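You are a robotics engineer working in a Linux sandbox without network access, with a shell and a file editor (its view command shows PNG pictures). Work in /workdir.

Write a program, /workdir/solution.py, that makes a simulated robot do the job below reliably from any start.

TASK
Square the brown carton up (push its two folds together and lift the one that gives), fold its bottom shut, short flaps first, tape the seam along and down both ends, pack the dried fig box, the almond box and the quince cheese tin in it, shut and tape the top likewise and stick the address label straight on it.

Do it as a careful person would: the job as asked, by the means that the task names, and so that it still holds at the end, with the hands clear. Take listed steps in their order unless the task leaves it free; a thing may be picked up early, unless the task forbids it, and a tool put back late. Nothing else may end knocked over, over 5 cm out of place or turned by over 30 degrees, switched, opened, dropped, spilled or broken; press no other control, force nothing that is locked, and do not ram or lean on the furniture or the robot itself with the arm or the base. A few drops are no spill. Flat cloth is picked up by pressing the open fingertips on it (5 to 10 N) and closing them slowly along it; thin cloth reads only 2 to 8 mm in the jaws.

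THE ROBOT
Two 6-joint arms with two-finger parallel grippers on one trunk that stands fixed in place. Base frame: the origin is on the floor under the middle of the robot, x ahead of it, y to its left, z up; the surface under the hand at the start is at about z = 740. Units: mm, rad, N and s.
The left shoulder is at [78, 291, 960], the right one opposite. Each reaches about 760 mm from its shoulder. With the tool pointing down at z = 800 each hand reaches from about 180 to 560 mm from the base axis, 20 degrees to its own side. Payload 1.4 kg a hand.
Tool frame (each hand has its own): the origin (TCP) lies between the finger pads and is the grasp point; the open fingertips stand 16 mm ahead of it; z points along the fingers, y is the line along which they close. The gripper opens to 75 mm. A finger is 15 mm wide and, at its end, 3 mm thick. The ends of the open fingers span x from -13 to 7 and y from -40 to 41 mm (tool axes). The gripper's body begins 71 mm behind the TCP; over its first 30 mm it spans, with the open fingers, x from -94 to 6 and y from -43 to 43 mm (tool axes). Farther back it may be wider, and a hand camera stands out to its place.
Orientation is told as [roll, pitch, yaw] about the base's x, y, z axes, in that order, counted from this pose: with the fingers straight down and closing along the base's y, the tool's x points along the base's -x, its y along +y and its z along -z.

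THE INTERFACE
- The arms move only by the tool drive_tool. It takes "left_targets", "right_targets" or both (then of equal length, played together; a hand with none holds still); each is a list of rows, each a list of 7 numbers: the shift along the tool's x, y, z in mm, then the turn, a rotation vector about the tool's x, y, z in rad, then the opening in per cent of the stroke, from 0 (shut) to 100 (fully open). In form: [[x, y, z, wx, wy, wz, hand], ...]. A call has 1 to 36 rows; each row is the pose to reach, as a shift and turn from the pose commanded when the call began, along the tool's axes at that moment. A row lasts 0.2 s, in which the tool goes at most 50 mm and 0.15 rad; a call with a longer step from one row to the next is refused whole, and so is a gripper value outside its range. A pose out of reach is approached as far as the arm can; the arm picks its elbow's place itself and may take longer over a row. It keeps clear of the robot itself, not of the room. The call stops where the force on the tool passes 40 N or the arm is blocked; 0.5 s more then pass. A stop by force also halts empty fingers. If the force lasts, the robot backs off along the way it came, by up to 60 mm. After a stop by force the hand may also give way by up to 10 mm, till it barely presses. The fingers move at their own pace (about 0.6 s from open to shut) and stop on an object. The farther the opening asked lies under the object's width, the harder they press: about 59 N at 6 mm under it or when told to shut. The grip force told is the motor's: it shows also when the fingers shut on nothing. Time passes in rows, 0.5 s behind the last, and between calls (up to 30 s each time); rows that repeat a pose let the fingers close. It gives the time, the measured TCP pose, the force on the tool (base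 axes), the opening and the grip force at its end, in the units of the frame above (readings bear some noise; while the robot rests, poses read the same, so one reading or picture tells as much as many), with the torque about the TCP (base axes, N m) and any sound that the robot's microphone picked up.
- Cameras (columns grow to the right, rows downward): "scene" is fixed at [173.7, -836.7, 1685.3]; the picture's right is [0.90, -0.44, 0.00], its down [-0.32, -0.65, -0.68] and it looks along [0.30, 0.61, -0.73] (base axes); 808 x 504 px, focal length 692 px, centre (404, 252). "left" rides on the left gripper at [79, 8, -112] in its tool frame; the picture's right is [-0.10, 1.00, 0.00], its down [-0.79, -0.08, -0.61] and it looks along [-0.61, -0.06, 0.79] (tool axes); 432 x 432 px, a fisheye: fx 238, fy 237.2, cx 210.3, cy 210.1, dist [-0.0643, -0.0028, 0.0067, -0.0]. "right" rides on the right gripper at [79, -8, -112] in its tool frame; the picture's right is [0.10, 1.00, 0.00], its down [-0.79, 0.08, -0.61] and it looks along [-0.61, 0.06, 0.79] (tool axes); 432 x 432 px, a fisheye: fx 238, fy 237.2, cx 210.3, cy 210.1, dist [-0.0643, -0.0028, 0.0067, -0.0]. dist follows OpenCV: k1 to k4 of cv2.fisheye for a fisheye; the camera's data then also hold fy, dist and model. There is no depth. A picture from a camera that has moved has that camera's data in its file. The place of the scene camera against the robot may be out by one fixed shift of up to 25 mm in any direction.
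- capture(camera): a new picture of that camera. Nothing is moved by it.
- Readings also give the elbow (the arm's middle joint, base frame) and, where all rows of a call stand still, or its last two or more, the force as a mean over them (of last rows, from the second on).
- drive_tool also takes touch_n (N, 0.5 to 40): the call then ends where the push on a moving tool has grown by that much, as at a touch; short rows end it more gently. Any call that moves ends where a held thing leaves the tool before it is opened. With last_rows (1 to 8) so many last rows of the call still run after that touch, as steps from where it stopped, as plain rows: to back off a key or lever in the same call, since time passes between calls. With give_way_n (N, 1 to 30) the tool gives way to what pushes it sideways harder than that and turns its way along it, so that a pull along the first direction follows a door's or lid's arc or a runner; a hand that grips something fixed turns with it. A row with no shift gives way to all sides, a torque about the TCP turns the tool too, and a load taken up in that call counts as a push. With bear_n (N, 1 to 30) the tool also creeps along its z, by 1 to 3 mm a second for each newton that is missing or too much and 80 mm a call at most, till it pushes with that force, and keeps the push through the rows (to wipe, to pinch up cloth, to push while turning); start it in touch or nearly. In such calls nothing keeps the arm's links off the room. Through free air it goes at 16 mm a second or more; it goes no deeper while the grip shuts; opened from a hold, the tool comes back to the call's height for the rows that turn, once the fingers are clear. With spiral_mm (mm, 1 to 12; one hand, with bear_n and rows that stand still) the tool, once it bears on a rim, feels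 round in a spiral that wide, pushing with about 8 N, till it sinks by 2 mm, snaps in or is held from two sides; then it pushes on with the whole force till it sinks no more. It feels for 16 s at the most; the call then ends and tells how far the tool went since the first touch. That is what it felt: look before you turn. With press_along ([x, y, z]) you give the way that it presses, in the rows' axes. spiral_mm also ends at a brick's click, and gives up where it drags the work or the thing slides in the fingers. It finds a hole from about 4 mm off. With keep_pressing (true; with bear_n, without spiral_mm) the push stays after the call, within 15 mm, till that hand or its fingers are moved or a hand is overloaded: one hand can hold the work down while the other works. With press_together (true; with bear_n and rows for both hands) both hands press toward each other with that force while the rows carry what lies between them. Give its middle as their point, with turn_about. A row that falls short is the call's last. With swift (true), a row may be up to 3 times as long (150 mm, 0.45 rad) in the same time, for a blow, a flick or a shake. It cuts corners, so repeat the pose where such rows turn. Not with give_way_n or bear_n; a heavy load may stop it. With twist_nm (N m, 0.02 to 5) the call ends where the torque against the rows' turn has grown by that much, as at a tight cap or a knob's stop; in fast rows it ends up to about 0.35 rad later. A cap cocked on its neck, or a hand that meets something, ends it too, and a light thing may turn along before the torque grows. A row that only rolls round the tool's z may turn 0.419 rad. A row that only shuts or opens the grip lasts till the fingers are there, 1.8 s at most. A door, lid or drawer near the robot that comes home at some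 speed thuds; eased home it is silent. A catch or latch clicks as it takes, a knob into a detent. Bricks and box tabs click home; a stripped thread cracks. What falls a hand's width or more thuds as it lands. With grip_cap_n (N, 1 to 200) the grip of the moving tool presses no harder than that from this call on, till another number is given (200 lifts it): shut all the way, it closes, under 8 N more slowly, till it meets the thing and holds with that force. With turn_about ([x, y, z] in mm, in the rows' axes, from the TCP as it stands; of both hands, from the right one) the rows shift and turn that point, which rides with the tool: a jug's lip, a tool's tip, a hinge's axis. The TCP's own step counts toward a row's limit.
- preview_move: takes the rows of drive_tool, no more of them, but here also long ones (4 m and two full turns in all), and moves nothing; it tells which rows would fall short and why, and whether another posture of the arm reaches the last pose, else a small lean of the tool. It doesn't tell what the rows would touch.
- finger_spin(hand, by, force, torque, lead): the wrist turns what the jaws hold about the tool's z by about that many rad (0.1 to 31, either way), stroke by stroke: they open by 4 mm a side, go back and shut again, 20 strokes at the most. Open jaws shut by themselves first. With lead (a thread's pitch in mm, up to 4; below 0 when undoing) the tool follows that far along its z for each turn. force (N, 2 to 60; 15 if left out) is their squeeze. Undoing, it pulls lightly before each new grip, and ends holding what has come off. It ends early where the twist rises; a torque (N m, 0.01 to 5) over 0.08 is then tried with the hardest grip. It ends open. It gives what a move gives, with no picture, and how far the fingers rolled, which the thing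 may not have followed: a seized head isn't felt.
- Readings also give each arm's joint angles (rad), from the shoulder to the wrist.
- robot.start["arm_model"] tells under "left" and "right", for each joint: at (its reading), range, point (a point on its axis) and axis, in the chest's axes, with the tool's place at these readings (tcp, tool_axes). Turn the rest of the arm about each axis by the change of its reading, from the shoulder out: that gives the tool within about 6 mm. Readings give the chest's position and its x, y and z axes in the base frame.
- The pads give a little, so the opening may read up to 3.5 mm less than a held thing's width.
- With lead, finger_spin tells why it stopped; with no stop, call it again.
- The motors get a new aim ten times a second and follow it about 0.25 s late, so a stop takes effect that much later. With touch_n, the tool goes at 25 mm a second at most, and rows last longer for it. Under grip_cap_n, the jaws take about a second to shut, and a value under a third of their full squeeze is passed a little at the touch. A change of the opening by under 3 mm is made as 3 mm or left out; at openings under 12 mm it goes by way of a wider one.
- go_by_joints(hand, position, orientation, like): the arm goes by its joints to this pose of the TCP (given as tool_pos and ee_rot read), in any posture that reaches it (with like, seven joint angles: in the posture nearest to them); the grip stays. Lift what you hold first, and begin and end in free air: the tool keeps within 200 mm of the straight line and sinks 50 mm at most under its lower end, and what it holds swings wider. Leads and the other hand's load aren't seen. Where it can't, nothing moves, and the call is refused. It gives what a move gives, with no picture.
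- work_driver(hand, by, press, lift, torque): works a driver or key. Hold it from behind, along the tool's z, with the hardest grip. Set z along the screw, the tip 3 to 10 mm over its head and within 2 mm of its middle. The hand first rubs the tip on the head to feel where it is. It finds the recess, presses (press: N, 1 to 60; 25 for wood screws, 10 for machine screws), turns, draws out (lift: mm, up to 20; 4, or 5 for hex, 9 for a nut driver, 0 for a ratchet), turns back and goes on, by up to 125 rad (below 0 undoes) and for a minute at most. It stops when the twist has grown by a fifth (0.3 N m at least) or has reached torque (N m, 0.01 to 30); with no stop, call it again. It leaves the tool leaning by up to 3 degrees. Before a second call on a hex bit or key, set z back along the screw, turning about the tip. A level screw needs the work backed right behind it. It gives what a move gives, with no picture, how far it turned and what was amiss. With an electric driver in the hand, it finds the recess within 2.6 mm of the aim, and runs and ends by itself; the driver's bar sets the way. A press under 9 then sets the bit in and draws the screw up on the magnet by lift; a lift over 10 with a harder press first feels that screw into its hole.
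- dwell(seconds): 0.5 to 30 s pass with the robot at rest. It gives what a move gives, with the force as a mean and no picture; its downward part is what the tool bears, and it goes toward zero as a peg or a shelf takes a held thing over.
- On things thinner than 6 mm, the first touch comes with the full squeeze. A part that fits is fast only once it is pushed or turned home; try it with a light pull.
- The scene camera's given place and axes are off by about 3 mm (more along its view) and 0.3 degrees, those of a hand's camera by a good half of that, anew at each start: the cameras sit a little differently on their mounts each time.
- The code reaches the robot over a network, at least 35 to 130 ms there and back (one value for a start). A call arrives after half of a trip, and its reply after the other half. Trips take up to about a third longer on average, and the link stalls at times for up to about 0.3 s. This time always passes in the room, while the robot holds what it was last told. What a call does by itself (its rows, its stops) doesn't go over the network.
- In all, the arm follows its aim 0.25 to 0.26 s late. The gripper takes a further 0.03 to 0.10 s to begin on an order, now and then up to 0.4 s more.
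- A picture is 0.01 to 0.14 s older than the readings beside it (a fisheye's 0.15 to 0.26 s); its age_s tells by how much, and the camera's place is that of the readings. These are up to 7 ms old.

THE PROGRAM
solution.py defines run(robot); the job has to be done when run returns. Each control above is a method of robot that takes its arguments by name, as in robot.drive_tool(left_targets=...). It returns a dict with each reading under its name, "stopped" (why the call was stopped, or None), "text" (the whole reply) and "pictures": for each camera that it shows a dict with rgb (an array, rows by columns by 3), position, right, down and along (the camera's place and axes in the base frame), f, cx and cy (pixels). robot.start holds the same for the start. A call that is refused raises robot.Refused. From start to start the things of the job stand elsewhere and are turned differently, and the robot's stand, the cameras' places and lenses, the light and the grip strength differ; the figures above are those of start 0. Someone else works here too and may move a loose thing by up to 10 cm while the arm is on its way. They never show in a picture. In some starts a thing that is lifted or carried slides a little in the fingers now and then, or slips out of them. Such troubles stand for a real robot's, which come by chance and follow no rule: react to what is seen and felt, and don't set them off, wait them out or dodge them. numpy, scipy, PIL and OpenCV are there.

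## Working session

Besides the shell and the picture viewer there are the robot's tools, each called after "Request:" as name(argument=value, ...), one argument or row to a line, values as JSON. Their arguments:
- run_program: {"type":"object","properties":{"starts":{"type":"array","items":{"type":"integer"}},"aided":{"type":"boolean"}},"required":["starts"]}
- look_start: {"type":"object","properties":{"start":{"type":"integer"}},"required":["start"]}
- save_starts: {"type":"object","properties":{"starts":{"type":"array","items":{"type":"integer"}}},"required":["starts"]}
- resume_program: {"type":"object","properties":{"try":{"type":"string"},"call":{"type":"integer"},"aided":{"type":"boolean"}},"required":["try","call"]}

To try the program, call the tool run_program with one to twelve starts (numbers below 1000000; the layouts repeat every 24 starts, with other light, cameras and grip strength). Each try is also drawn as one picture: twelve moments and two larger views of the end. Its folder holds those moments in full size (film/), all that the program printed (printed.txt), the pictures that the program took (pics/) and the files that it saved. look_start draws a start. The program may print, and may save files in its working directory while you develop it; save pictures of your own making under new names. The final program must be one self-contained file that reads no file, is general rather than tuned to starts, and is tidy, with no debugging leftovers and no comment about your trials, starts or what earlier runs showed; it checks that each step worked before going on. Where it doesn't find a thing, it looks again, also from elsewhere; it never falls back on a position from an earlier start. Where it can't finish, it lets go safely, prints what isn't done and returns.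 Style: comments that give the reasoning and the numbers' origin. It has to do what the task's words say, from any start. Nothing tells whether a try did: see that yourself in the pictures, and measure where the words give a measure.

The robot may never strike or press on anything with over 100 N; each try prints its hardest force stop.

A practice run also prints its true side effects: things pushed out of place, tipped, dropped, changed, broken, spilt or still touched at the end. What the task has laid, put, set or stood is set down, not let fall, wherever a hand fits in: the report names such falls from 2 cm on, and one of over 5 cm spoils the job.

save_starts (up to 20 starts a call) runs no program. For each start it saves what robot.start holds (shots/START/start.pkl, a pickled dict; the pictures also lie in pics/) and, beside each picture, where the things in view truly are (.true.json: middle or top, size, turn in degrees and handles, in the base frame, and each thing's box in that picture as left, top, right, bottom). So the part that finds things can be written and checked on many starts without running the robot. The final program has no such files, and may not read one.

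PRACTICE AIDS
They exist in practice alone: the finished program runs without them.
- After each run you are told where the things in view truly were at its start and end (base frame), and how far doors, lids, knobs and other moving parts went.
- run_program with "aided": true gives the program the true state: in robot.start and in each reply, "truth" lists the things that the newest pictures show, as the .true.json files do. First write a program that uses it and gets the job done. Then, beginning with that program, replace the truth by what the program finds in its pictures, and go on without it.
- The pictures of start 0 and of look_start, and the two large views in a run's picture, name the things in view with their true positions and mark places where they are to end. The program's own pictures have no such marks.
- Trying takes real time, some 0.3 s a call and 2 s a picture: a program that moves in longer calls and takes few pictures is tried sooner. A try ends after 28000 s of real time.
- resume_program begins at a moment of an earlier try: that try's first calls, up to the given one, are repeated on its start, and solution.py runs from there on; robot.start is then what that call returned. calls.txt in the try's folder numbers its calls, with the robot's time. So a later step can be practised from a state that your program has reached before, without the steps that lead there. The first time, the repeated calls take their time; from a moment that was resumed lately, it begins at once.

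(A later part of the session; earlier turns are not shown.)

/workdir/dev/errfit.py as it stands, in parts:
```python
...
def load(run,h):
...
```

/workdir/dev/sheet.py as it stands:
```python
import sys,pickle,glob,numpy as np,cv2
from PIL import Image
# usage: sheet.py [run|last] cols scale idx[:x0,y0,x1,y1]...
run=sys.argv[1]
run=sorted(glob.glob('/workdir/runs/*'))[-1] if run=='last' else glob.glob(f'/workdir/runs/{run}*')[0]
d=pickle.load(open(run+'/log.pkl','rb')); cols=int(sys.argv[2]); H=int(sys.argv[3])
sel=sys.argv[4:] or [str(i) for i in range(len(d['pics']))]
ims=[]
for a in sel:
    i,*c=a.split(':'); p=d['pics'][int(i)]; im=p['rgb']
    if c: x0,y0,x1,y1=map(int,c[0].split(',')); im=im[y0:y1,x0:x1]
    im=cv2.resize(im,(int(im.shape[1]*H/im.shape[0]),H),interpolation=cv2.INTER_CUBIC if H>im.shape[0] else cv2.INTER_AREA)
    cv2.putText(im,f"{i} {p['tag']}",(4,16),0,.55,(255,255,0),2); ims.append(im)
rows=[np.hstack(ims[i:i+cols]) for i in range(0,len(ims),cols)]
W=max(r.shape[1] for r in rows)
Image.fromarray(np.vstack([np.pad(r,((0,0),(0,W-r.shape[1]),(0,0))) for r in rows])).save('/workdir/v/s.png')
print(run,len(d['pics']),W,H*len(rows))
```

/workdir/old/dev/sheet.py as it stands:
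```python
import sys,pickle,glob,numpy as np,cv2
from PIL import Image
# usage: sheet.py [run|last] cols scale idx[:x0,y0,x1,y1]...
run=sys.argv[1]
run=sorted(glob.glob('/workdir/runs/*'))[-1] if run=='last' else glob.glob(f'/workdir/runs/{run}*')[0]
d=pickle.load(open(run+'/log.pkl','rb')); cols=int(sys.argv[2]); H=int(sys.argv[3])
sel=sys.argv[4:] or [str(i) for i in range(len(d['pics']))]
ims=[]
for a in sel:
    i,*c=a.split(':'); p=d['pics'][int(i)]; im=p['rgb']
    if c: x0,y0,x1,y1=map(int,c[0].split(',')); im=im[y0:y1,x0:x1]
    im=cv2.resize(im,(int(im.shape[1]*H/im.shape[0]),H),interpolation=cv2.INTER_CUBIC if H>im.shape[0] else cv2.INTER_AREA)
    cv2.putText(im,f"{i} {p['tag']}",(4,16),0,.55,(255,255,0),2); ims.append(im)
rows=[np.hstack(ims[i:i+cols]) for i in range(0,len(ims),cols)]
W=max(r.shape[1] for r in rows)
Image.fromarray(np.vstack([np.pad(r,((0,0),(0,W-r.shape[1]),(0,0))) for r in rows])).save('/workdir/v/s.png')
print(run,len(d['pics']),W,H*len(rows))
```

```bash
cd /workdir && cat dev/base.py dev/calfit.py dev/errfit.py dev/e3.py; ls shots/0 shots/0/pics; python3 -c "
import json;d=json.load(open('shots/6/pics/000_scene.true.json'));print(json.dumps(d)[:5000])"
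```

```text
import numpy as np, cv2, pickle, time
from scipy.spatial.transform import Rotation
X,Y,Z=np.eye(3)
R0=np.diag([-1.,1,-1])
def vec(*a): return np.array(a,float)
def unit(v): return np.asarray(v,float)/np.linalg.norm(v)
def rot(v): return cv2.Rodrigues(np.asarray(v,float).reshape(3))[0]
def rotvec(R): return Rotation.from_matrix(R).as_rotvec()
def Rx(a): return rot(X*a)
def Ry(a): return rot(Y*a)
def Rz(a): return rot(Z*a)
def from_rpy(e): return Rz(e[2])@Ry(e[1])@Rx(e[0])@R0
def to_rpy(R): return Rotation.from_matrix(R@R0).as_euler('xyz')
def axes(z,x=None,y=None):
    z=unit(z)
    if x is None: x=np.cross(y,z)
    x=unit(x-z*np.dot(x,z))
    return np.column_stack([x,np.cross(z,x),z])
D=np.pi/180
SIDE={'left':1,'right':-1}
LIM=np.array([[-2.58309,3.01942],[-1.53589,2.05949],[0.03491,3.05433],[-1.53589,1.53589],[0.03491,3.10669],[-2.05949,2.05949]])
UP,FORE,FOFF,W1,W2,TOFF=264.,252.4,0.2395,74.,166.,44.2
def fk(h,q,full=False):
    s=SIDE[h]
    A=Rz(-s*q[0]); b=vec(60,300*s,960)
    p1=b+A@vec(20,0,0)
    p2=p1+A@Ry(q[1])@vec(0,0,UP)
    p3=p2+A@Ry(q[1]+q[2]-FOFF)@vec(0,0,FORE)
    B=A@Ry(q[1]+q[2]+q[3])
    p4=p3+B@vec(0,0,W1)
    C=B@Rx(-s*(q[4]-np.pi/2))
    R=C@Rz(-s*q[5])
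    p=p4+R@vec(TOFF,0,W2)
    if full: return p,R,[b,p1,p2,p3,p4,p4],[-s*Z,A@Y,A@Y,A@Y,-s*B@X,-s*C@Z]
    return p,R
def ik(h,p,R):
    s=SIDE[h]
    w=p-R@vec(TOFF,0,W2)-vec(60,300*s,960)
    az=np.arctan2(w[1],w[0]); A=Rz(az)
    z=A.T@R[:,2]
    t=np.arcsin(np.clip(-z[1],-1,1)); phi=np.arctan2(z[0],z[2])
    if phi<-np.pi/2+0.0: phi+=2*np.pi
    r=np.hypot(w[0],w[1])-20-W1*np.sin(phi); hh=w[2]-W1*np.cos(phi)
    d=np.hypot(r,hh)
    c=(d*d-UP*UP-FORE*FORE)/(2*UP*FORE)
    over=max(0,d-UP-FORE)
    e=np.arccos(np.clip(c,-1,1))
    q2=np.arctan2(r,hh)-np.arctan2(FORE*np.sin(e),UP+FORE*np.cos(e))
    q3=e+FOFF
    M=(A@Ry(phi)@Rx(t)).T@R
    q=vec(-s*az,q2,q3,phi-q2-q3,np.pi/2-s*t,-s*np.arctan2(M[1,0],M[0,0]))
    m=min((q-LIM[:,0]).min(),(LIM[:,1]-q).min(),e-0.25-over/100)
    return q,m
def jac(h,q):
    p,R,P,A=fk(h,q,True)
    return np.array([np.r_[np.cross(a,p-o)/1000,a] for o,a in zip(P,A)]).T
def joints(r,h): return np.delete(np.array(r[h+'_joint angles']),2)
class Rig:
    def __init__(s,robot):
        s.robot=robot; s.r=robot.start; s.log=[]; s.pics=[]
        s.cmd={h:s.pose(h) for h in SIDE}
        s.grip={h:100. if s.r[h+'_grip_width']>72 else (0. if s.r[h+'_grasp_force']>5 else s.r[h+'_grip_width']/.75) for h in SIDE}
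    def pose(s,h): return vec(*s.r[h+'_tool_pos']),from_rpy(s.r[h+'_ee_rot'])
    def force(s,h): return vec(*s.r.get(h+'_mean force',s.r[h+'_wrist_force']))
    def note(s,r,what):
        s.r=r
        s.log.append(dict(what=what,cmd={h:s.cmd[h] for h in SIDE},r={k:v for k,v in r.items() if k!='pictures'}))
    def rows(s,tracks,**kw):
        n=max(len(t) for t in tracks.values())
        tracks={h:list(t)+[t[-1]]*(n-len(t)) for h,t in tracks.items()}
        for a in range(0,n,36):
            args={}
            for h,t in tracks.items():
                p0,Q=s.cmd[h]
                args[h+'_targets']=[[*map(float,Q.T@(p-p0)),*map(float,rotvec(Q.T@R)),float(g)] for p,R,g in t[a:a+36]]
            r=s.robot.drive_tool(**args,**kw)
            for h,t in tracks.items():
                p,R,g=t[a:a+36][-1]; s.cmd[h]=(p,R); s.grip[h]=g
            s.note(r,'drive')
            extra=[k for k in r if k not in KNOWN and not k.startswith(('left','right'))]+[k for k in r if 'short' in k]
            for k in extra: print('   >>',k,':',r[k])
            if r['stopped']:
                print('   STOP',r['stopped'])
                for h in tracks: s.cmd[h]=s.pose(h)
                return False
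        return True
    def track(s,ways,v=40,w=0.12,hold=0):
        """ways: hand -> list of (p,R[,g]); equal length"""
        out={h:[] for h in ways}
        cur={h:(*s.cmd[h],s.grip[h]) for h in ways}
        for i in range(max(len(x) for x in ways.values())):
            nxt={}
            for h,x in ways.items():
                t=x[min(i,len(x)-1)]
                nxt[h]=(cur[h][0] if t[0] is None else np.array(t[0],float),cur[h][1] if t[1] is None else t[1],t[2] if len(t)>2 else cur[h][2])
            n=1
            for h in ways:
                n=max(n,int(np.ceil(np.linalg.norm(nxt[h][0]-cur[h][0])/v)),int(np.ceil(np.linalg.norm(rotvec(cur[h][1].T@nxt[h][1]))/w)))
            for h in ways:
                a,b=cur[h],nxt[h]; rv=rotvec(a[1].T@b[1])
                out[h]+=[(a[0]+(b[0]-a[0])*k/n,a[1]@rot(rv*k/n),b[2]) for k in range(1,n+1)]
            cur=nxt
        for h in ways: out[h]+=[out[h][-1]]*hold
        return out
    def go(s,left=None,right=None,v=40,w=0.12,hold=0,**kw):
        ways={h:(x if isinstance(x,list) else [x]) for h,x in (('left',left),('right',right)) if x is not None}
        t=s.track(ways,v,w,hold)
        for h in t:
            m=min(ik(h,p,R)[1] for p,R,g in t[h])
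            if m<0: print('   IK margin',h,round(m,3),np.round(ik(h,*min(t[h],key=lambda a:ik(h,a[0],a[1])[1])[:2])[0],2))
        return s.rows(t,**kw)
    def hand(s,h,*ways,**kw): return s.go(**{h:list(ways)},**kw)
    def setgrip(s,h,g,**kw): return s.rows({h:[(*s.cmd[h],g)]},**kw)
    def joint(s,h,p,R):
        q=ik(h,p,R)[0]
        r=s.robot.go_by_joints(hand=h,position=list(map(float,p)),orientation=list(map(float,to_rpy(R))),like=list(map(float,np.insert(q,2,0))))
        s.cmd[h]=(np.array(p,float),R); s.note(r,'joint')
        if r['stopped']: print('   STOP',r['stopped'])
    def wait(s,t): s.note(s.robot.dwell(seconds=t),'dwell')
    def snap(s,cam,tag=''):
        r=s.robot.capture(camera=cam); p=r['pictures'][cam]
        p=dict(p,cam=cam,tag=tag,truth=r.get('truth'),r={k:v for k,v in s.r.items() if k not in('pictures','text')},cmd=dict(s.cmd))
        s.pics.append(p); return p
    def show(s,h,tag=''):
        p,R=s.pose(h); c,Q=s.cmd[h]
        print(f"{tag:10s} t={s.r['time']:.1f} {h[0]} at {np.round(p,1)} err {np.round(p-c,1)} {np.round(rotvec(R@Q.T)/D,1)} F {np.round(s.force(h),1)} M {s.r[h+'_moment']} w {s.r[h+'_grip_width']} gf {s.r[h+'_grasp_force']}")
    def save(s): pickle.dump(dict(log=s.log,pics=s.pics),open('log.pkl','wb'))
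KNOWN={'stopped','text','time','chest position','chest axes','pictures','truth'}
def things(p): 
    t=p['truth']
    if isinstance(t,dict): t=t.get('things',t)
    return {x['name']:x for x in t}
def project(c,P):
    M=np.array([c['right'],c['down'],c['along']]); v=(np.atleast_2d(P)-c['position'])@M.T
    if 'dist' not in c: return v[:,:2]/v[:,2:]*c['f']+[c['cx'],c['cy']]
    r=np.hypot(v[:,0],v[:,1]); t=np.arctan2(r,v[:,2]); k=c['dist']; t2=t*t
    td=t*(1+t2*(k[0]+t2*(k[1]+t2*(k[2]+t2*k[3]))))
    return v[:,:2]*(td/np.maximum(r,1e-9))[:,None]*[c['f'],c['fy']]+[c['cx'],c['cy']]
def rays(c,uv):
    M=np.array([c['right'],c['down'],c['along']]); a=(np.atleast_2d(uv)-vec(c['cx'],c['cy']))/[c['f'],c.get('fy',c['f'])]
    if 'dist' not in c: v=np.c_[a,np.ones(len(a))]
    else:
        td=np.hypot(*a.T); t=td.copy(); k=c['dist']
        for _ in range(12):
            t2=t*t; t=td/(1+t2*(k[0]+t2*(k[1]+t2*(k[2]+t2*k[3]))))
        v=np.c_[a*(np.sin(t)/np.maximum(td,1e-9))[:,None],np.cos(t)]
    v=v@M
    return v/np.linalg.norm(v,axis=1)[:,None]
def onplane(c,uv,z):
    d=rays(c,uv); return c['position']+d*((z-c['position'][2])/d[:,2])[:,None]
def ortho(c,x0,x1,y0,y1,z,res=1.):
    """view from above: up = +x, left = +y"""
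    xs=np.arange(x1,x0,-res); ys=np.arange(y1,y0,-res)
    P=np.stack([*np.meshgrid(xs,ys,indexing='ij'),np.full((len(xs),len(ys)),z)],-1)
    uv=project(c,P.reshape(-1,3)).reshape(len(xs),len(ys),2).astype(np.float32)
    return cv2.remap(c['rgb'],uv[...,0],uv[...,1],cv2.INTER_CUBIC)
def state(p):
    T=things(p); out=[]
    for n,t in T.items():
        n=n.replace('brown carton','c').replace(' flap','').replace('bottom','B').replace('top','T')
        if 'now' in t:
            if n in('c back wall','c left wall') and 'brown carton right wall' in T: continue
            out.append(f"{n[2]}{n.split()[-1][0]}={t['now']:.1f}")
        elif n=='c': out.append(f"~c={[int(x) for x in t['centre']]}/{t['yaw']:.0f}/{t['tilt']}")
    print('  ',p['tag'],' '.join(sorted(out,key=lambda s:(s[1],s[0]))))
import sys; sys.path.insert(0,'/workdir/dev')
from base import *
from scipy.optimize import least_squares
from scipy.ndimage import map_coordinates
from PIL import Image
np.set_printoptions(suppress=True,precision=2,linewidth=200)
def moved(c,x):
    Q=rot(x[3:6]); return dict(c,position=c['position']+x[:3],right=Q@c['right'],down=Q@c['down'],along=Q@c['along'])
def outline(a=131,b=127,zl=747.5,zr=752.5,zm=752.5,zm2=751.5):
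    segs=[]
    for s in (1,-1):
        segs+=[((s*a,-172,zr),(s*a,22,zm),(s,0,0)),((s*b,38,zm2),(s*b,170,zl),(s,0,0)),
               ((s*62,-177,zr),(s*126,-177,zr),(0,-1,0)),((s*62,27,zm),(s*126,27,zm),(0,1,0)),((s*62,33,zm2),(s*122,33,zm2),(0,-1,0)),((s*62,177,zl),(s*122,177,zl),(0,1,0))]
    segs+=[((-48,-180,zr),(48,-180,zr),(0,-1,0)),((-48,180,zl),(48,180,zl),(0,1,0))]
    P=[];T=[];N=[];I=[]
    for i,(p,q,n) in enumerate(segs):
        p,q=vec(*p),vec(*q); k=int(np.linalg.norm(q-p)/6)
        for t in np.linspace(0,1,k): P.append(p+(q-p)*t); T.append(unit(q-p)); N.append(n); I.append(i)
    return np.array(P),np.array(T),np.array(N,float),np.array(I)
def fit(c,A,o,dbg=None):
    P,T,N,I=outline(); P=P@A.T+o; T=T@A.T; N=N@A.T
    im=c['rgb'].astype(np.float32); L=np.log(im.sum(2)+20)
    sat=(im[...,0]-im[...,2])/(im.sum(2)+10)
    x=np.zeros(6); slot=np.isin(I,[3,4,9,10])
    for rng in (26,16,8,4,2.5,2.5):
        cc=moved(c,x); uv=project(cc,P); t=project(cc,P+T)-uv; t/=np.linalg.norm(t,axis=1)[:,None]
        n=np.c_[-t[:,1],t[:,0]]; n*=np.sign(((project(cc,P+N)-uv)*n).sum(1))[:,None]
        s=np.arange(-rng-2,rng+2.01,.25); S=uv[:,None]+s[None,:,None]*n[:,None]
        f=lambda M:np.mean([map_coordinates(M,[S[...,1]+k*t[:,1:2],S[...,0]+k*t[:,0:1]],order=1,mode='nearest') for k in(-1,0,1)],0)
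        l=f(im.sum(2)); sa=f(sat); k=8 if rng>5 else 3
        G=(l[:,:-2*k]-l[:,2*k:])/np.median(l[:,:k])*((sa[:,:-2*k]>.08)&(sa[:,2*k:]>.05))
        j=G.argmax(1); ok=(G.max(1)>.12)&(j>0)&(j<G.shape[1]-1)&(uv.min(1)>3)&(uv[:,0]<im.shape[1]-4)&(uv[:,1]<im.shape[0]-4)
        if 'dist' in c: ok&=np.hypot(uv[:,0]-c['cx'],uv[:,1]-c['cy'])<225
        if rng>5: ok&=~slot
        tgt=uv+s[j+k][:,None]*n
        res=lambda x:((project(moved(c,x),P[ok])-tgt[ok])*n[ok]).sum(1)
        r=least_squares(lambda x:np.r_[res(x),x[:3]/15*rng/4,x[3:]/.08*rng/4],x,loss='cauchy',f_scale=rng/5,x_scale=[1,1,1,.003,.003,.003]); x=r.x
    e=res(x)
    if dbg is not None:
        v=cv2.resize(c['rgb'],None,fx=2,fy=2)
        for p,k in zip(project(moved(c,x),P),ok): cv2.circle(v,(int(p[0]*2+1),int(p[1]*2+1)),1,(0,255,0) if k else (255,0,0),-1)
        dbg.append(v)
    good=np.abs(e)<1
    return x,dict(P=P[ok][good],tgt=tgt[ok][good],n=n[ok][good],I=I[ok][good],e=e[good],N=N[ok][good])
if __name__=='__main__':
    run=sys.argv[1]
    d=pickle.load(open(f'/workdir/runs/{run}/log.pkl','rb')); out=[]; dbg=[]
    T={}
    for p in d['pics']: T.update(things(p))
    bw=T['brown carton back wall']; lw=T['brown carton left wall']; u=unit(vec(*lw['pivot'])-bw['pivot']); o=vec(*bw['pivot'])+u*180; o[2]=0
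    A=Rz(np.arctan2(u[1],u[0])-np.pi/2)
    for p in d['pics']:
        if p['cam']=='scene': continue
        h=p['cam']; x,m=fit(p,A,o,dbg); t=vec(*p['r'][h+'_tool_pos']); R=from_rpy(p['r'][h+'_ee_rot'])
        dt=rot(x[3:])@(t-p['position'])+p['position']+x[:3]-t
        print(h[0],len(m['e']),'%.2f'%m['e'].std(),'tcp',dt.round(1),'rot',(x[3:]/D).round(1),'tool',(R.T@x[3:]/D).round(1),'q',joints(p['r'],h).round(1))
        out.append(dict(p=p,x=x,m=m))
    pickle.dump(out,open(f'/workdir/runs/{run}/fit.pkl','wb'))
    Image.fromarray(np.hstack([dbg[0],dbg[30]])).save('/workdir/v/s.png')
import sys; sys.path.insert(0,'/workdir/dev')
from calfit import *
def grav(h,q):
    p,R,P,A=fk(h,q,True)
    ms=[(1.3,(P[1]+P[2])/2,1),(1.0,(P[2]+P[3])/2,2),(.45,(P[3]+P[4])/2,3),(.4,P[4],4),(.7,P[4]+R@vec(0,0,65),5),(.05,p+R@vec(70,0,-112),5)]
    return vec(*[sum(np.cross(c-P[j],-Z*m*9.81)@A[j]/1000 for m,c,k in ms if k>=j) for j in range(6)])
def pose_q(h,r):
    return ik(h,vec(*r[h+'_tool_pos']),from_rpy(r[h+'_ee_rot']))[0]
GROUPS=dict(off=(6,.03),gain=(6,.02),flex=(6,.01),back=(6,.01),dirn=(6,.01),eye=(6,np.r_[2,2,2,.004,.004,.004]),base=(6,np.r_[3,3,3,.01,.01,.01]),sin=(6,.02),cos=(6,.02),link=(3,2))
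def model(h,o,v):
    q=o['q']; dq=np.zeros(6)
    for k,f in (('off',1),('gain',q-LIM.mean(1)),('flex',o['tau']),('back',np.tanh(o['tau']/.1)),('dirn',o['dir']),('sin',np.sin(q)),('cos',np.cos(q))):
        if k in v: dq=dq+v[k]*f
    p0,Q0=fk(h,q); p,R,P,_=fk(h,q+dq,True)
    if 'link' in v: p=p+sum(unit(P[i+2]-P[i+1])*v['link'][i] for i in range(3))
    if 'eye' in v: p=p+R@v['eye'][:3]; R=R@rot(v['eye'][3:])
    if 'base' in v: B=rot(v['base'][3:]); p=B@(p-P[0])+P[0]+v['base'][:3]; R=B@R
    Q=R@Q0.T; c=o['p']
    return np.r_[Q@(c['position']-p0)+p-c['position'],rotvec(Q)]
def load(run,h):
    O=[o for o in pickle.load(open(f'/workdir/runs/{run}/fit.pkl','rb')) if o['p']['cam']==h]
    prev=None
    for o in O:
        o['q']=joints(o['p']['r'],h); o['tau']=grav(h,o['q']); o['dir']=np.sign(o['q']-prev) if prev is not None else np.zeros(6); prev=o['q']
        m=o['m']; f=lambda x:((project(moved(o['p'],x),m['P'])-m['tgt'])*m['n']).sum(1)
        J=np.array([(f(o['x']+e*s)-f(o['x']))/s for e,s in zip(np.eye(6),[.01]*3+[1e-5]*3)]).T
        o['W']=np.linalg.qr(J)[1]/np.sqrt(len(J))
    return O
def solve(h,O,names,show=True):
    sg=np.concatenate([np.ones(GROUPS[k][0])*GROUPS[k][1] for k in names]); cut=np.cumsum([GROUPS[k][0] for k in names])[:-1]
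    un=lambda x:dict(zip(names,np.split(x*sg,cut)))
    r=least_squares(lambda x:np.r_[np.concatenate([o['W']@(model(h,o,un(x))-o['x']) for o in O])/.15,x],np.zeros(len(sg)))
    v=un(r.x); E=np.array([model(h,o,v)-o['x'] for o in O])
    if show: print(h,names,'px %.2f'%(np.sqrt((r.fun[:-len(sg)]**2).sum()/len(O))*.15),'mm',E[:,:3].std(0),'deg',E[:,3:].std(0)/D)
    return v
if __name__=='__main__':
  for h in SIDE:
    O=load(sys.argv[1],h)
    for names in (['off'],['off','eye'],['off','eye','flex'],['off','eye','gain'],['off','eye','base'],['off','eye','dirn'],['off','eye','back'],['off','eye','flex','gain'],['off','eye','flex','dirn'],['off','eye','flex','back','dirn','base','gain','link']):
        v=solve(h,O,names)
    for k in v: print('   ',k,v[k]/D if k not in('eye','base','link') else np.r_[v[k][:3],v[k][3:]/D])
def exp(g):
    rng=np.random.default_rng(1)
    T={x['name']:x for x in g.robot.start['truth']} if isinstance(g.robot.start['truth'],list) else things(g.robot.start)
    bw=T['brown carton back wall']; lw=T['brown carton left wall']
    c=vec(*bw['pivot'])+unit(vec(*lw['pivot'])-bw['pivot'])*180
    park={h:(vec(250,480*SIDE[h],960),Rz(.7*SIDE[h])@R0) for h in SIDE}
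    g.go(**park); g.snap('scene','clear')
    cd=unit(vec(-.3,0,.95))
    for h in SIDE:
        s=SIDE[h]; poses=[]
        while len(poses)<26:
            cam=vec(rng.uniform(200,600),s*rng.uniform(-100,400),rng.uniform(950,1200))
            d=unit(c+rng.normal(0,40,3)*[1,1,0]-cam)
            R=Rotation.align_vectors([d],[cd])[0].as_matrix(); R=rot(d*rng.uniform(-np.pi,np.pi))@R
            p=cam-R@vec(79,8*s,-112)
            q,m=ik(h,p,R)
            P=fk(h,q,True)[2]
            if m>.12 and p[2]>900 and 200<p[0]<600 and P[4][2]>900 and np.linalg.norm(P[3]-P[1])>220: poses.append((q,p,R))
        cur=joints(g.r,h)
        while poses:
            i=int(np.argmin([np.abs(q-cur).max() for q,_,_ in poses])); q,p,R=poses.pop(i)
            n=int(np.abs(q-cur).max()/.07)+1
            g.hand(h,*[fk(h,cur+(q-cur)*k/n) for k in range(1,n+1)],v=49,w=.149); cur=q
            g.snap(h); g.show(h)
            if len(poses)%3==0: g.snap('scene',h)
        q=ik(h,*park[h])[0]; n=int(np.abs(q-cur).max()/.07)+1
        g.hand(h,*[fk(h,cur+(q-cur)*k/n) for k in range(1,n+1)],v=49,w=.149)
shots/0:
pics
start.pkl

shots/0/pics:
000_left.json
000_left.png
000_left.true.json
000_right.json
000_right.png
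000_right.true.json
000_scene.json
000_scene.png
000_scene.true.json
{"time_s": 0.0, "things": [{"name": "dried fig box", "centre": [353.0, 113.0, 758.0], "size": [100.0, 52.0, 36.0], "yaw": -84.0, "tilt": 0, "foot_top_z": [740.0, 776.0], "box": [238, 145, 294, 206]}, {"name": "brown carton inside", "top": [440.0, -55.0, 818.0], "size": [198.0, 138.0], "yaw": -90.0}, {"name": "almond box", "centre": [417.0, 288.0, 757.0], "size": [85.0, 50.0, 34.0], "yaw": -80.0, "tilt": 0, "foot_top_z": [740.0, 774.0], "box": [251, 86, 293, 123]}, {"name": "quince cheese tin", "centre": [385.0, -385.0, 762.0], "size": [52.0, 52.0, 44.0], "yaw": -90.0, "tilt": 0, "foot_top_z": [740.0, 784.0], "box": [387, 401, 435, 461]}, {"name": "address label", "centre": [595.0, 200.0, 815.0], "size": [76.0, 114.0, 0.0], "yaw": -90.0, "tilt": 0, "foot_top_z": [814.0, 816.0], "box": [350, 66, 422, 99]}, {"name": "brown carton back bottom flap", "centre": [396.0, -205.0, 751.0], "handles": [[366.0, -239.0, 751.0]], "moves": "turns", "axis": [0.0, -1.0, 0.0], "pivot": [434.0, -205.0, 751.0], "now": 0.0, "shut_open": [90.0, 0.0], "box": [311, 254, 421, 389]}, {"name": "brown carton right bottom flap", "centre": [400.0, -235.0, 744.0], "handles": [[370.0, -211.0, 744.0]], "moves": "turns", "axis": [0.0, 1.0, -0.03], "pivot": [438.0, -235.0, 744.0], "now": -0.0, "shut_open": [90.0, 0.0], "box": [366, 367, 421, 389]}, {"name": "brown carton back wall", "centre": [490.0, -205.0, 751.0], "moves": "turns", "axis": [-1.0, 0.0, 0.0], "pivot": [490.0, -310.0, 749.0], "now": 178.0, "shut_open": [90.0, 0.0], "box": [360, 230, 503, 369]}, {"name": "brown carton front bottom flap", "centre": [396.0, -55.0, 742.0], "handles": [[366.0, -21.0, 742.0]], "moves": "turns", "axis": [0.0, 1.0, 0.0], "pivot": [434.0, -55.0, 742.0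], "now": 0.0, "shut_open": [90.0, 0.0], "box": [282, 206, 360, 303]}, {"name": "brown carton right wall", "centre": [490.0, -235.0, 744.0], "moves": "turns", "axis": [-1.0, 0.0, 0.0], "pivot": [490.0, -160.0, 743.0], "now": 2.0, "shut_open": [90.0, 0.0], "box": [425, 340, 500, 369]}, {"name": "brown carton left bottom flap", "centre": [400.0, -25.0, 748.0], "handles": [[370.0, -49.0, 749.0]], "moves": "turns", "axis": [0.0, -1.0, 0.03], "pivot": [438.0, -25.0, 748.0], "now": 0.0, "shut_open": [90.0, 0.0], "box": [284, 200, 362, 267]}, {"name": "brown carton left wall", "centre": [490.0, -25.0, 748.0], "moves": "turns", "axis": [-1.0, 0.0, 0.0], "pivot": [490.0, -100.0, 749.0], "now": 2.0, "shut_open": [90.0, 0.0], "box": [340, 175, 428, 251]}, {"name": "brown carton back top flap", "centre": [584.0, -205.0, 751.0], "handles": [[614.0, -205.0, 751.0]], "moves": "turns", "axis": [0.0, 1.0, 0.0], "pivot": [546.0, -205.0, 751.0], "now": 0.0, "shut_open": [90.0, 0.0], "box": [432, 217, 552, 336]}, {"name": "brown carton right top flap", "centre": [580.0, -235.0, 744.0], "handles": [[610.0, -235.0, 744.0]], "moves": "turns", "axis": [0.0, -1.0, 0.03], "pivot": [542.0, -235.0, 744.0], "now": -0.0, "shut_open": [90.0, 0.0], "box": [502, 319, 549, 338]}, {"name": "label feeder", "centre": [621.0, 200.0, 777.0], "size": [120.0, 118.0, 75.0], "yaw": -90.0, "tilt": 0, "foot_top_z": [740.0, 815.0], "box": [356, 58, 442, 140]}, {"name": "brown carton front top flap", "centre": [584.0, -55.0, 742.0], "handles": [[614.0, -55.0, 742.0]], "moves": "turns", "axis": [0.0, -1.0, 0.0], "pivot": [546.0, -55.0, 742.0], "now": 0.0, "shut_open": [90.0, 0.0], "box": [431, 164, 474, 231]}]}
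```

```bash
cd /workdir
python3 - <<'E'
import pickle
d=pickle.load(open('/workdir/runs/055_start6/log.pkl','rb'))
for i,p in enumerate(d['pics']): print(i,p['cam'],p['tag'],end=' | ')
E
grep -n "" runs/055_start6/log.txt | sed -n '/straddle/,$p' | cut -c1-200 | head -20; ls v
```

```text
0 left label low | 1 left label side | 2 left flap | 3 left shifted | 4 left over fig | 5 left held fig | 6 left over carton | 7 left half | 8 left down | 9 scene down | 10 left packed | 11 scene packed | 12 left over almond | 13 left held almond | 14 left over carton | 15 left half | 16 left down | 17 scene down | 18 left packed | 19 scene packed | 20 left flap | 21 left shifted | 22 right over tin | 23 right held tin | 24 right over carton | 25 right half | 26 right down | 27 scene down | 28 right packed | 29 scene packed | 30 right edge | 31 scene creased | 32 right free | 33 right over | 34 right down | 35 right squeezed | 36 right free | 37 left edge | 38 scene creased | 39 left free | 40 left over | 41 left down | 42 left squeezed | 43 left free | 44 left flap | 45 left long | 46 left free | 47 right edge | 48 scene creased | 49 right free | 50 left straddle | 51 left shut | 52 right ready | 53 right edge | 54 scene top | 55 scene beside | 56 scene wall | 57 right wall | 58 scene cut | 81:straddle 1 50 [30.  0.]
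82:   [50 straddle] c=[440 -98 797] yaw 8.8 skew 93 UP n47 l90 f38 r93 LOW n? l90 f? r90
83:straddle t=844 l spot [428. -45. 849.] err [-4.3  3.6 -5.5] [1.4 1.  0.2] F [ 1.  -0.5 15.9] w 39.3
84:   [51 shut] c=[440 -98 797] yaw 8.9 skew 93 UP n90 l90 f90 r93 LOW n? l90 f? r?
85:== mark shut call 397 t=844
86:== mark gun call 403 t=859
87:   [52 ready] c=[440 -98 797] yaw 8.9 skew 93 UP n90 l90 f90 r93 LOW n? l90 f? r?
88:near   t=868 at [-128.1  -10.3  -43. ] err [ -3.  -10.3  12. ] feel [ 0.6 -0.3 -1.7] trim [0. 0. 0.]
89:press  t=870 at [-62.8  11.9 -59.4] err [49.3 11.9 -4.4] feel [-1.6  6.   4.7] trim [  0.   8. -10.]
90:up     t=873 at [-60.5  -4.3 -19.2] err [51.6 -4.3 10.8] feel [-0.4  2.6  1.4] trim [ 0. -1. -6.]
91:up     t=874 at [-66.7  -3.7  -6.6] err [46.4 -3.7  5.4] feel [-1.2  3.4  1.5] trim [  0.   2. -12.]
92:up     t=875 at [-92.4  -4.   -1.2] err [22.7 -4.   2.8] feel [-0.5  1.7  0.4] trim [  0.   5. -12.]
93:edge   t=877 at [-73.7   0.1   3.2] err [18.7  0.1  0.2] feel [-0.6  2.9  1.2] trim [  0.   8. -12.]
94:   [53 edge] c=[440 -98 797] yaw 8.9 skew 93 UP n90 l90 f90 r93 LOW n? l90 f? r?
95:top    t=880 at [-62.3  21.   -3.9] err [  8.5  21.  -16.4] feel [-0.6  2.6  1.4] trim [0. 8. 0.]
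96:top    t=881 at [-79.9  35.  -38. ] err [ -6.3  35.  -50.5] feel [-0.6  1.8  2.2] trim [-7. -8.  0.]
97:top    t=883 at [-59.4  32.4 -39. ] err [ -5.8  32.4 -51.5] feel [-0.1  1.3  1.7] trim [ -2. -12.   0.]
98:top    t=885 at [-35.7  32.3 -41. ] err [ -7.1  32.3 -53.5] feel [0.  1.6 2.4] trim [  3. -12.   0.]
99:top    t=898 at [ -4.3  19.4 -29.9] err [ -4.3  19.4 -42.4] feel [1.1 0.8 1.5] trim [  9. -12.   0.]
100:top    t=903 at [ 38.4   2.8 -16.4] err [  3.4   2.8 -28.9] feel [2.6 1.3 1.2] trim [ 12. -12.   0.]
all0.png
all1.png
all2.png
all3.png
o.png
rest.png
s.png
s0.png
s0card.png
s0gun.png
```

```bash
cd /workdir && python3 dev/sheet.py last 4 380 0 1 10 17:250,100,560,330 18 25 26 28 && grep -n "" runs/055_start6/log.txt | sed -n '5,45p' | cut -c1-200; python3 - <<'E'
import pickle
d=pickle.load(open('/workdir/runs/055_start6/log.pkl','rb'))
for i,p in enumerate(d['pics']):
    t=p['truth']; t=t.get('things',t) if isinstance(t,dict) else t
    for x in t or []:
        if 'gun' in x['name']: print(i,p['tag'],x['centre'],x['yaw'],end=' | ')
for l in d['log']:
    if 397<l['n']<405: print(l['n'],l['r'].get('right_tool_pos'),l['r'].get('right_grip_width'),l['r'].get('right_wrist_force'))
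E
```

```text
/workdir/runs/055_start6 59 1652 760
5:lifted   t=554 l spot [402. 395. 820.] err [-2.7  1.1 -5.5] [0.1 1.  0.4] F [ 0.5 -1.4 -3.4] w 51.8
6:   [6 over carton] c=[432  22 798] yaw -15.0 skew 93 UP n-0 l0 f0 r-0 LOW n90 l90 f? r90
7:half     t=563 l spot [438. -12. 861.] err [-4.   1.   0.5] [ 0.1  0.2 -0.1] F [-0.3 -0.1  0.5] w 51.8
8:   [7 half] c=[432  22 798] yaw -15.0 skew 93 UP n-0 l0 f0 r-0 LOW n90 l90 f90 r90
9:down     t=567 l spot [447. -14. 781.] err [-7.   2.   1.9] [ 0.   0.4 -0. ] F [-0.1  0.6  0.8] w 51.8
10:   [8 down] c=[432  22 798] yaw -15.0 skew 93 UP n-0 l0 f0 r-0 LOW n90 l90 f90 r90
11:   [10 packed] c=[433  22 798] yaw -14.9 skew 93 UP n-0 l0 f0 r-0 LOW n90 l90 f90 r90
12:   in carton [ 30. -15. -33.] 89.97489553164145 0
13:   [11 packed] c=[433  22 798] yaw -14.9 skew 93 UP n-0 l0 f0 r-0 LOW n90 l90 f90 r90
14:== mark fig call 279 t=572
15:pick almond 1 0
16:lifted   t=584 l spot [419. 303. 832.] err [4.2 0.6 8.1] [-0.  -1.2 -0.1] F [-1.2 -0.3 -2.9] w 49.6
17:   [14 over carton] c=[433  22 798] yaw -14.9 skew 93 UP n-0 l0 f0 r-0 LOW n90 l90 f? r90
18:half     t=592 l spot [414.  -7. 855.] err [-5.1  0.1  3.4] [-0.3 -0.3 -0. ] F [0.3 1.1 1. ] w 49.6
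19:   [15 half] c=[433  22 798] yaw -14.9 skew 93 UP n-0 l0 f0 r-0 LOW n90 l90 f90 r90
20:down     t=595 l spot [404.  -4. 783.] err [-5.3 -0.3 12.9] [-0.7 -0.3 -0. ] F [-0.7  0.8  5.1] w 49.6
21:   [16 down] c=[433  22 798] yaw -14.9 skew 93 UP n-0 l? f0 r-0 LOW n90 l90 f90 r90
22:   [18 packed] c=[430  22 798] yaw -14.6 skew 93 UP n-0 l0 f0 r-0 LOW n90 l90 f90 r90
23:   in carton [-24. -50. -34.] -90.07235289753619 0
24:   [19 packed] c=[430  22 798] yaw -14.6 skew 93 UP n-0 l0 f0 r-0 LOW n90 l90 f90 r90
25:== mark almond call 298 t=601
26:shift [(1, ['near', 1], 'left'), (0.8398890777498129, ['near', -1], 'right')]
27:   [20 flap] c=[430  22 798] yaw -14.6 skew 93 UP n-0 l0 f0 r-0 LOW n90 l? f? r90
28:   [21 shifted] c=[ 441 -101  798] yaw 8.0 skew 93 UP n0 l0 f0 r-0 LOW n? l? f? r?
29:pick tin 0.06 285
30:lifted   t=638 r spot [ 388. -385.  838.] err [ 3.  -1.1  4.3] [-1.  -0.3  0.5] F [-1.3 -0.3 -4.8] w 50.8
31:   [24 over carton] c=[ 441 -101  798] yaw 8.0 skew 93 UP n0 l0 f0 r-0 LOW n90 l90 f? r90
32:half     t=653 r spot [429. -76. 862.] err [-0.6 -1.2  0.4] [ 0.2  0.4 -0.6] F [-5.1 -0.4 -0.3] w 50.8
33:   [25 half] c=[ 441 -101  798] yaw 8.0 skew 93 UP n0 l0 f0 r-0 LOW n90 l90 f90 r90
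34:down     t=656 r spot [426. -67. 811.] err [ 5.6  9.1 31.7] [ 4.6 -0.8 -0.3] F [-2.6 -1.   9.7] w 50.8
35:   [26 down] c=[ 441 -101  798] yaw 8.0 skew 93 UP n0 l0 f0 r-0 LOW n90 l90 f? r90
36:   >> #325 t=658 the right forearm leant on something, up to 4 N : 
37:   STOP #326 stopped in row 4 (right hand): the held thing left the tool; the commanded pose is now the measured one
38:   [28 packed] c=[ 440 -102  798] yaw 7.7 skew 93 UP n0 l0 f0 r? LOW n90 l90 f90 r90
39:   in carton [-47.  35. -25.] 85.99640330726922 88
40:   [29 packed] c=[ 440 -102  798] yaw 7.7 skew 93 UP n0 l0 f0 r? LOW n90 l90 f90 r90
41:== mark packed call 328 t=659
42:crease right right 1 [14.  6.] [1, 0]
43:   [30 edge] c=[ 440 -102  798] yaw 7.8 skew 93 UP n0 l0 f0 r-0 LOW n? l90 f? r?
44:creased  t=678 r spot [ 440. -134.  849.] err [-0.4  0.  -2.6] [ 0.   0.1 -0.3] F [1.1 0.2 4.7] w 0.0
45:   [31 creased] c=[ 440 -102  797] yaw 7.6 skew 93 UP n0 l0 f0 r96 LOW n? l90 f? r?
0 label low [467.0, -431.0, 769.0] 61.0 | 1 label side [467.0, -431.0, 769.0] 61.0 | 2 flap [467.0, -431.0, 769.0] 61.0 | 3 shifted [467.0, -431.0, 769.0] 61.0 | 4 over fig [467.0, -431.0, 769.0] 61.0 | 5 held fig [467.0, -431.0, 769.0] 61.0 | 6 over carton [467.0, -431.0, 769.0] 61.0 | 12 over almond [467.0, -431.0, 769.0] 61.0 | 13 held almond [467.0, -431.0, 769.0] 61.0 | 14 over carton [467.0, -431.0, 769.0] 61.0 | 20 flap [467.0, -431.0, 769.0] 61.0 | 21 shifted [467.0, -431.0, 769.0] 61.0 | 22 over tin [467.0, -431.0, 769.0] 61.0 | 23 held tin [487.0, -443.0, 769.0] 60.0 | 24 over carton [487.0, -443.0, 769.0] 60.0 | 26 down [487.0, -443.0, 769.0] 60.0 | 30 edge [487.0, -443.0, 769.0] 60.0 | 31 creased [487.0, -443.0, 769.0] 60.0 | 32 free [487.0, -443.0, 769.0] 60.0 | 33 over [487.0, -443.0, 769.0] 60.0 | 34 down [487.0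, -443.0, 769.0] 60.0 | 35 squeezed [487.0, -443.0, 769.0] 60.0 | 36 free [487.0, -443.0, 769.0] 60.0 | 37 edge [487.0, -443.0, 769.0] 60.0 | 38 creased [487.0, -443.0, 769.0] 60.0 | 39 free [487.0, -443.0, 769.0] 60.0 | 40 over [487.0, -443.0, 769.0] 60.0 | 41 down [487.0, -443.0, 769.0] 60.0 | 42 squeezed [487.0, -443.0, 769.0] 60.0 | 43 free [487.0, -443.0, 769.0] 60.0 | 44 flap [487.0, -443.0, 769.0] 60.0 | 45 long [487.0, -443.0, 769.0] 60.0 | 46 free [487.0, -443.0, 769.0] 60.0 | 47 edge [487.0, -443.0, 769.0] 60.0 | 48 creased [487.0, -443.0, 769.0] 60.0 | 49 free [487.0, -443.0, 769.0] 60.0 | 50 straddle [487.0, -443.0, 769.0] 60.0 | 51 shut [487.0, -443.0, 769.0] 60.0 | 52 ready [499.0, -447.0, 769.0] 64.0 | 53 edge [499.0, -447.0, 769.0] 64.0 | 55 beside [499.0, -447.0, 769.0] 64.0 | 56 wall [499.0, -447.0, 769.0] 64.0 | 57 wall [499.0, -447.0, 769.0] 64.0 | 398 [450.3, -435.7, 860.3] 50.4 [-4.6, 2.8, 0.2]
399 [461.8, -467.9, 833.7] 50.4 [0.9, -0.2, 0.4]
400 [462.7, -469.1, 832.7] 50.4 [-1.7, 1.5, 0.9]
401 [470.0, -471.0, 799.2] 50.0 [-2.4, -0.5, 15.2]
402 [487.0, -479.4, 799.0] 0.0 [-1.5, -0.3, 14.2]
403 [469.9, -465.8, 821.1] 0.0 [-1.3, 0.3, -2.3]
404 [580.6, -362.4, 1018.5] 0.0 [4.8, -1.5, 1.5]
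```

View /workdir/v/s.png

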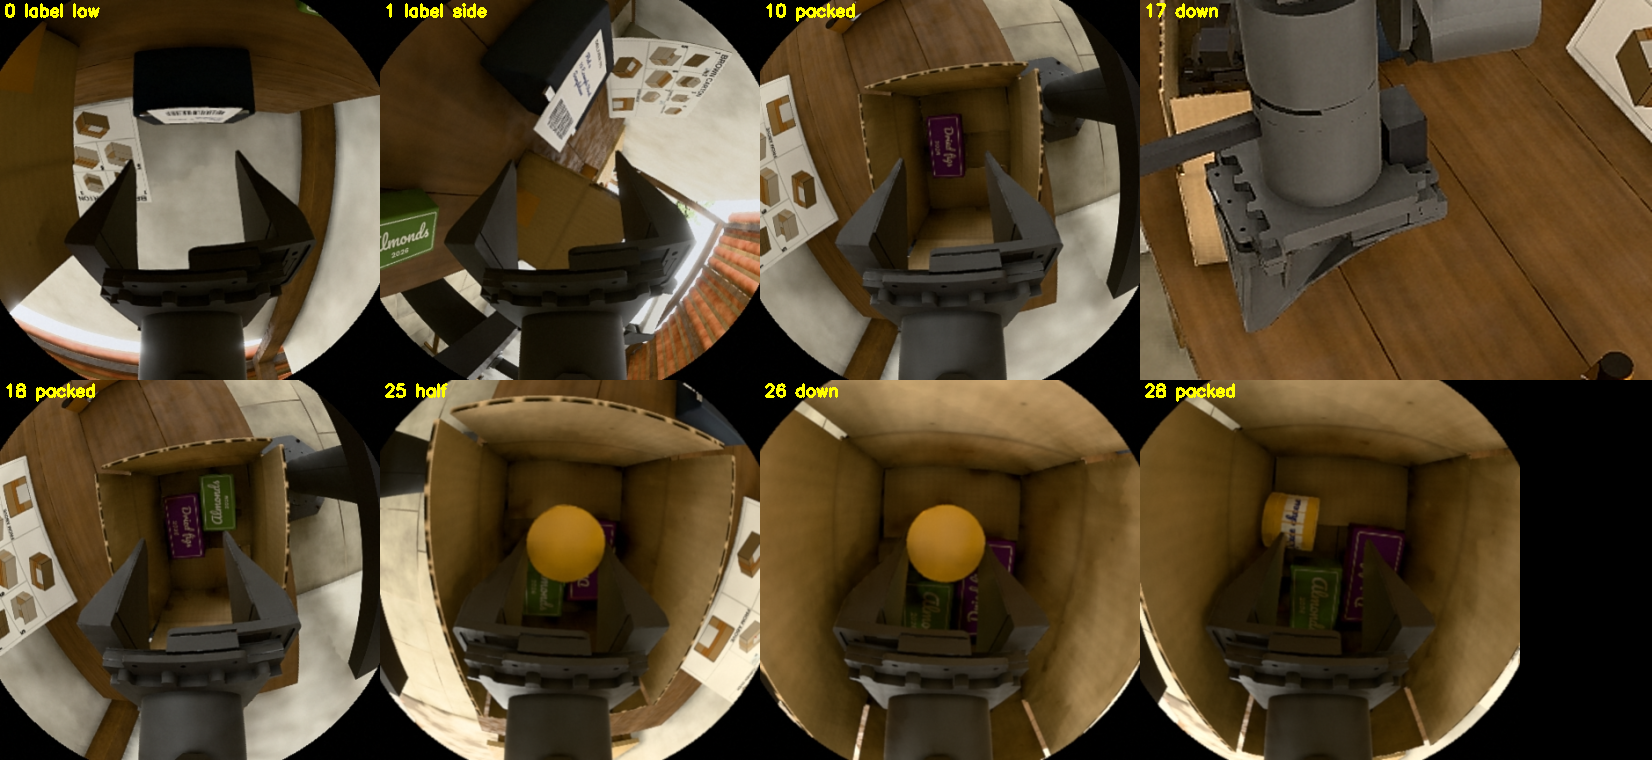

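```bash
cd /workdir && cat dev/lay.py && python3 dev/lay.py && python3 -c "
from PIL import Image; print(Image.open('v/s.png').size)"
```

```text
import json,glob,pickle,numpy as np,cv2,sys
exec(open('/workdir/dev/base.py').read())
def truth(s):
    T={}
    for f in sorted(glob.glob(f'/workdir/shots/{s}/pics/*.true.json')):
        d=json.load(open(f))
        for t in (d['things'] if isinstance(d,dict) and 'things' in d else d): T[t['name']]=t
    return T
def carton_pose(T):
    bw=T['brown carton back wall']; u=np.cross(Z,-vec(*bw['axis'])); c=vec(*bw['pivot'])+u*180
    return c[:2],np.arctan2(u[1],u[0])-np.pi/2
if __name__=='__main__':
    ims=[]
    for s in range(24):
        T=truth(s); st=pickle.load(open(f'/workdir/shots/{s}/start.pkl','rb'))
        k=3.3; im=ortho(st['pictures']['scene'],100,900,-700,600,740,k).copy()
        px=lambda p:(int((600-p[1])/k),int((900-p[0])/k))
        def box(c,a,l,w,col):
            A=Rz(a)[:2,:2]; cv2.polylines(im,[np.array([px(np.array(c[:2])+A@vec(i*l/2,j*w/2)) for i,j in((1,1),(1,-1),(-1,-1),(-1,1))])],True,col,1)
        c,a=carton_pose(T); box(c,a,262,360,(0,255,255))
        out=f'{s:2d} c {c.round()} {a/D:.0f}'
        for n in('dried fig box','almond box','quince cheese tin','label feeder','red tape gun'):
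            if n in T:
                t=T[n]; box(t['centre'],t['yaw']*D,*t['size'][:2],(255,255,0)); out+=f" {n[:3]} {(Rz(-a)[:2,:2]@(np.array(t['centre'][:2])-c)).round()}"
        print(out)
        for y in(300,-300): cv2.circle(im,px((60,y)),int(490/k),(255,0,0),1)
        cv2.putText(im,str(s),(3,15),0,.6,(255,255,255),2); ims.append(im)
    from PIL import Image
    Image.fromarray(np.vstack([np.hstack(ims[i:i+4]) for i in range(0,24,4)])).save('/workdir/v/s.png')
 0 c [490. -80.] 0 dri [-124.  259.] alm [-55. 420.] qui [-105. -255.]
 1 c [402. -82.] 10 dri [-54. 354.] alm [ 84. 265.] qui [-188. -197.] lab [215. 321.] red [  -3. -276.]
 2 c [475. -73.] 61 dri [189. 227.] alm [282. 167.] qui [-179.  -28.] lab [342.  71.]
 3 c [ 460. -153.] -18 dri [-150.  205.] alm [-211.  321.] qui [ -55. -225.] lab [-77. 391.] red [ 161. -320.]
 4 c [373. -78.] -14 dri [-18. 315.] alm [-114.  412.] qui [ -16. -242.]
 5 c [ 532. -125.] 31 dri [ 85. 343.] alm [200. 422.] qui [-162.  -28.]
 6 c [ 490. -130.] 0 dri [-137.  243.] alm [-73. 418.] qui [-105. -255.] lab [131. 330.]
 7 c [418. -52.] -6 dri [-94. 295.] alm [-137.  432.] qui [ -57. -205.] lab [113. 356.]
 8 c [490. -30.] 0 dri [-24. 435.] alm [-104.  262.] qui [-105. -255.]
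 9 c [ 459. -101.] -1 dri [-15. 246.] alm [125. 248.] qui [-107. -202.]
10 c [ 363. -175.] 6 dri [154. 323.] alm [ 67. 452.] qui [ -34. -216.]
11 c [456. -70.] 7 dri [ 11. 295.] alm [-37. 409.] qui [-168. -192.] lab [208. 315.]
12 c [ 440. -130.] 0 dri [-20. 237.] alm [-140.  329.] qui [-105. -255.] lab [131. 330.]
13 c [447. -98.] -94 dri [-291.  -11.] alm [-455. -105.] qui [ 219. -111.]
14 c [465. -73.] 9 dri [ 83. 257.] alm [180. 374.] qui [ -85. -258.]
15 c [490. -80.] 0 dri [-106.  255.] alm [-62. 427.] qui [-105. -255.]
16 c [434. -54.] -21 dri [-129.  253.] alm [-281.  313.] qui [ -55. -270.] lab [-46. 361.]
17 c [ 490. -106.] -19 dri [-161.  236.] alm [-257.  264.] qui [ -74. -260.] red [  66. -354.]
18 c [471. -18.] 16 dri [ 18. 298.] alm [-31. 418.] qui [-221. -180.]
19 c [470. -50.] -18 dri [-128.  234.] alm [-222.  418.] qui [ -17. -206.]
20 c [415.   8.] -12 dri [-128.  288.] alm [ 31. 298.] qui [ -38. -333.] lab [164. 264.]
21 c [506. -55.] 31 dri [ 76. 317.] alm [247. 430.] qui [-222. -122.] lab [301. 203.]
22 c [511. -52.] 30 dri [ 87. 263.] alm [101. 396.] qui [-234. -140.] lab [284. 207.]
23 c [461. -62.] 20 dri [  2. 337.] alm [ 97. 401.] qui [-185. -147.] lab [256. 339.]
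(1576, 1458)
```

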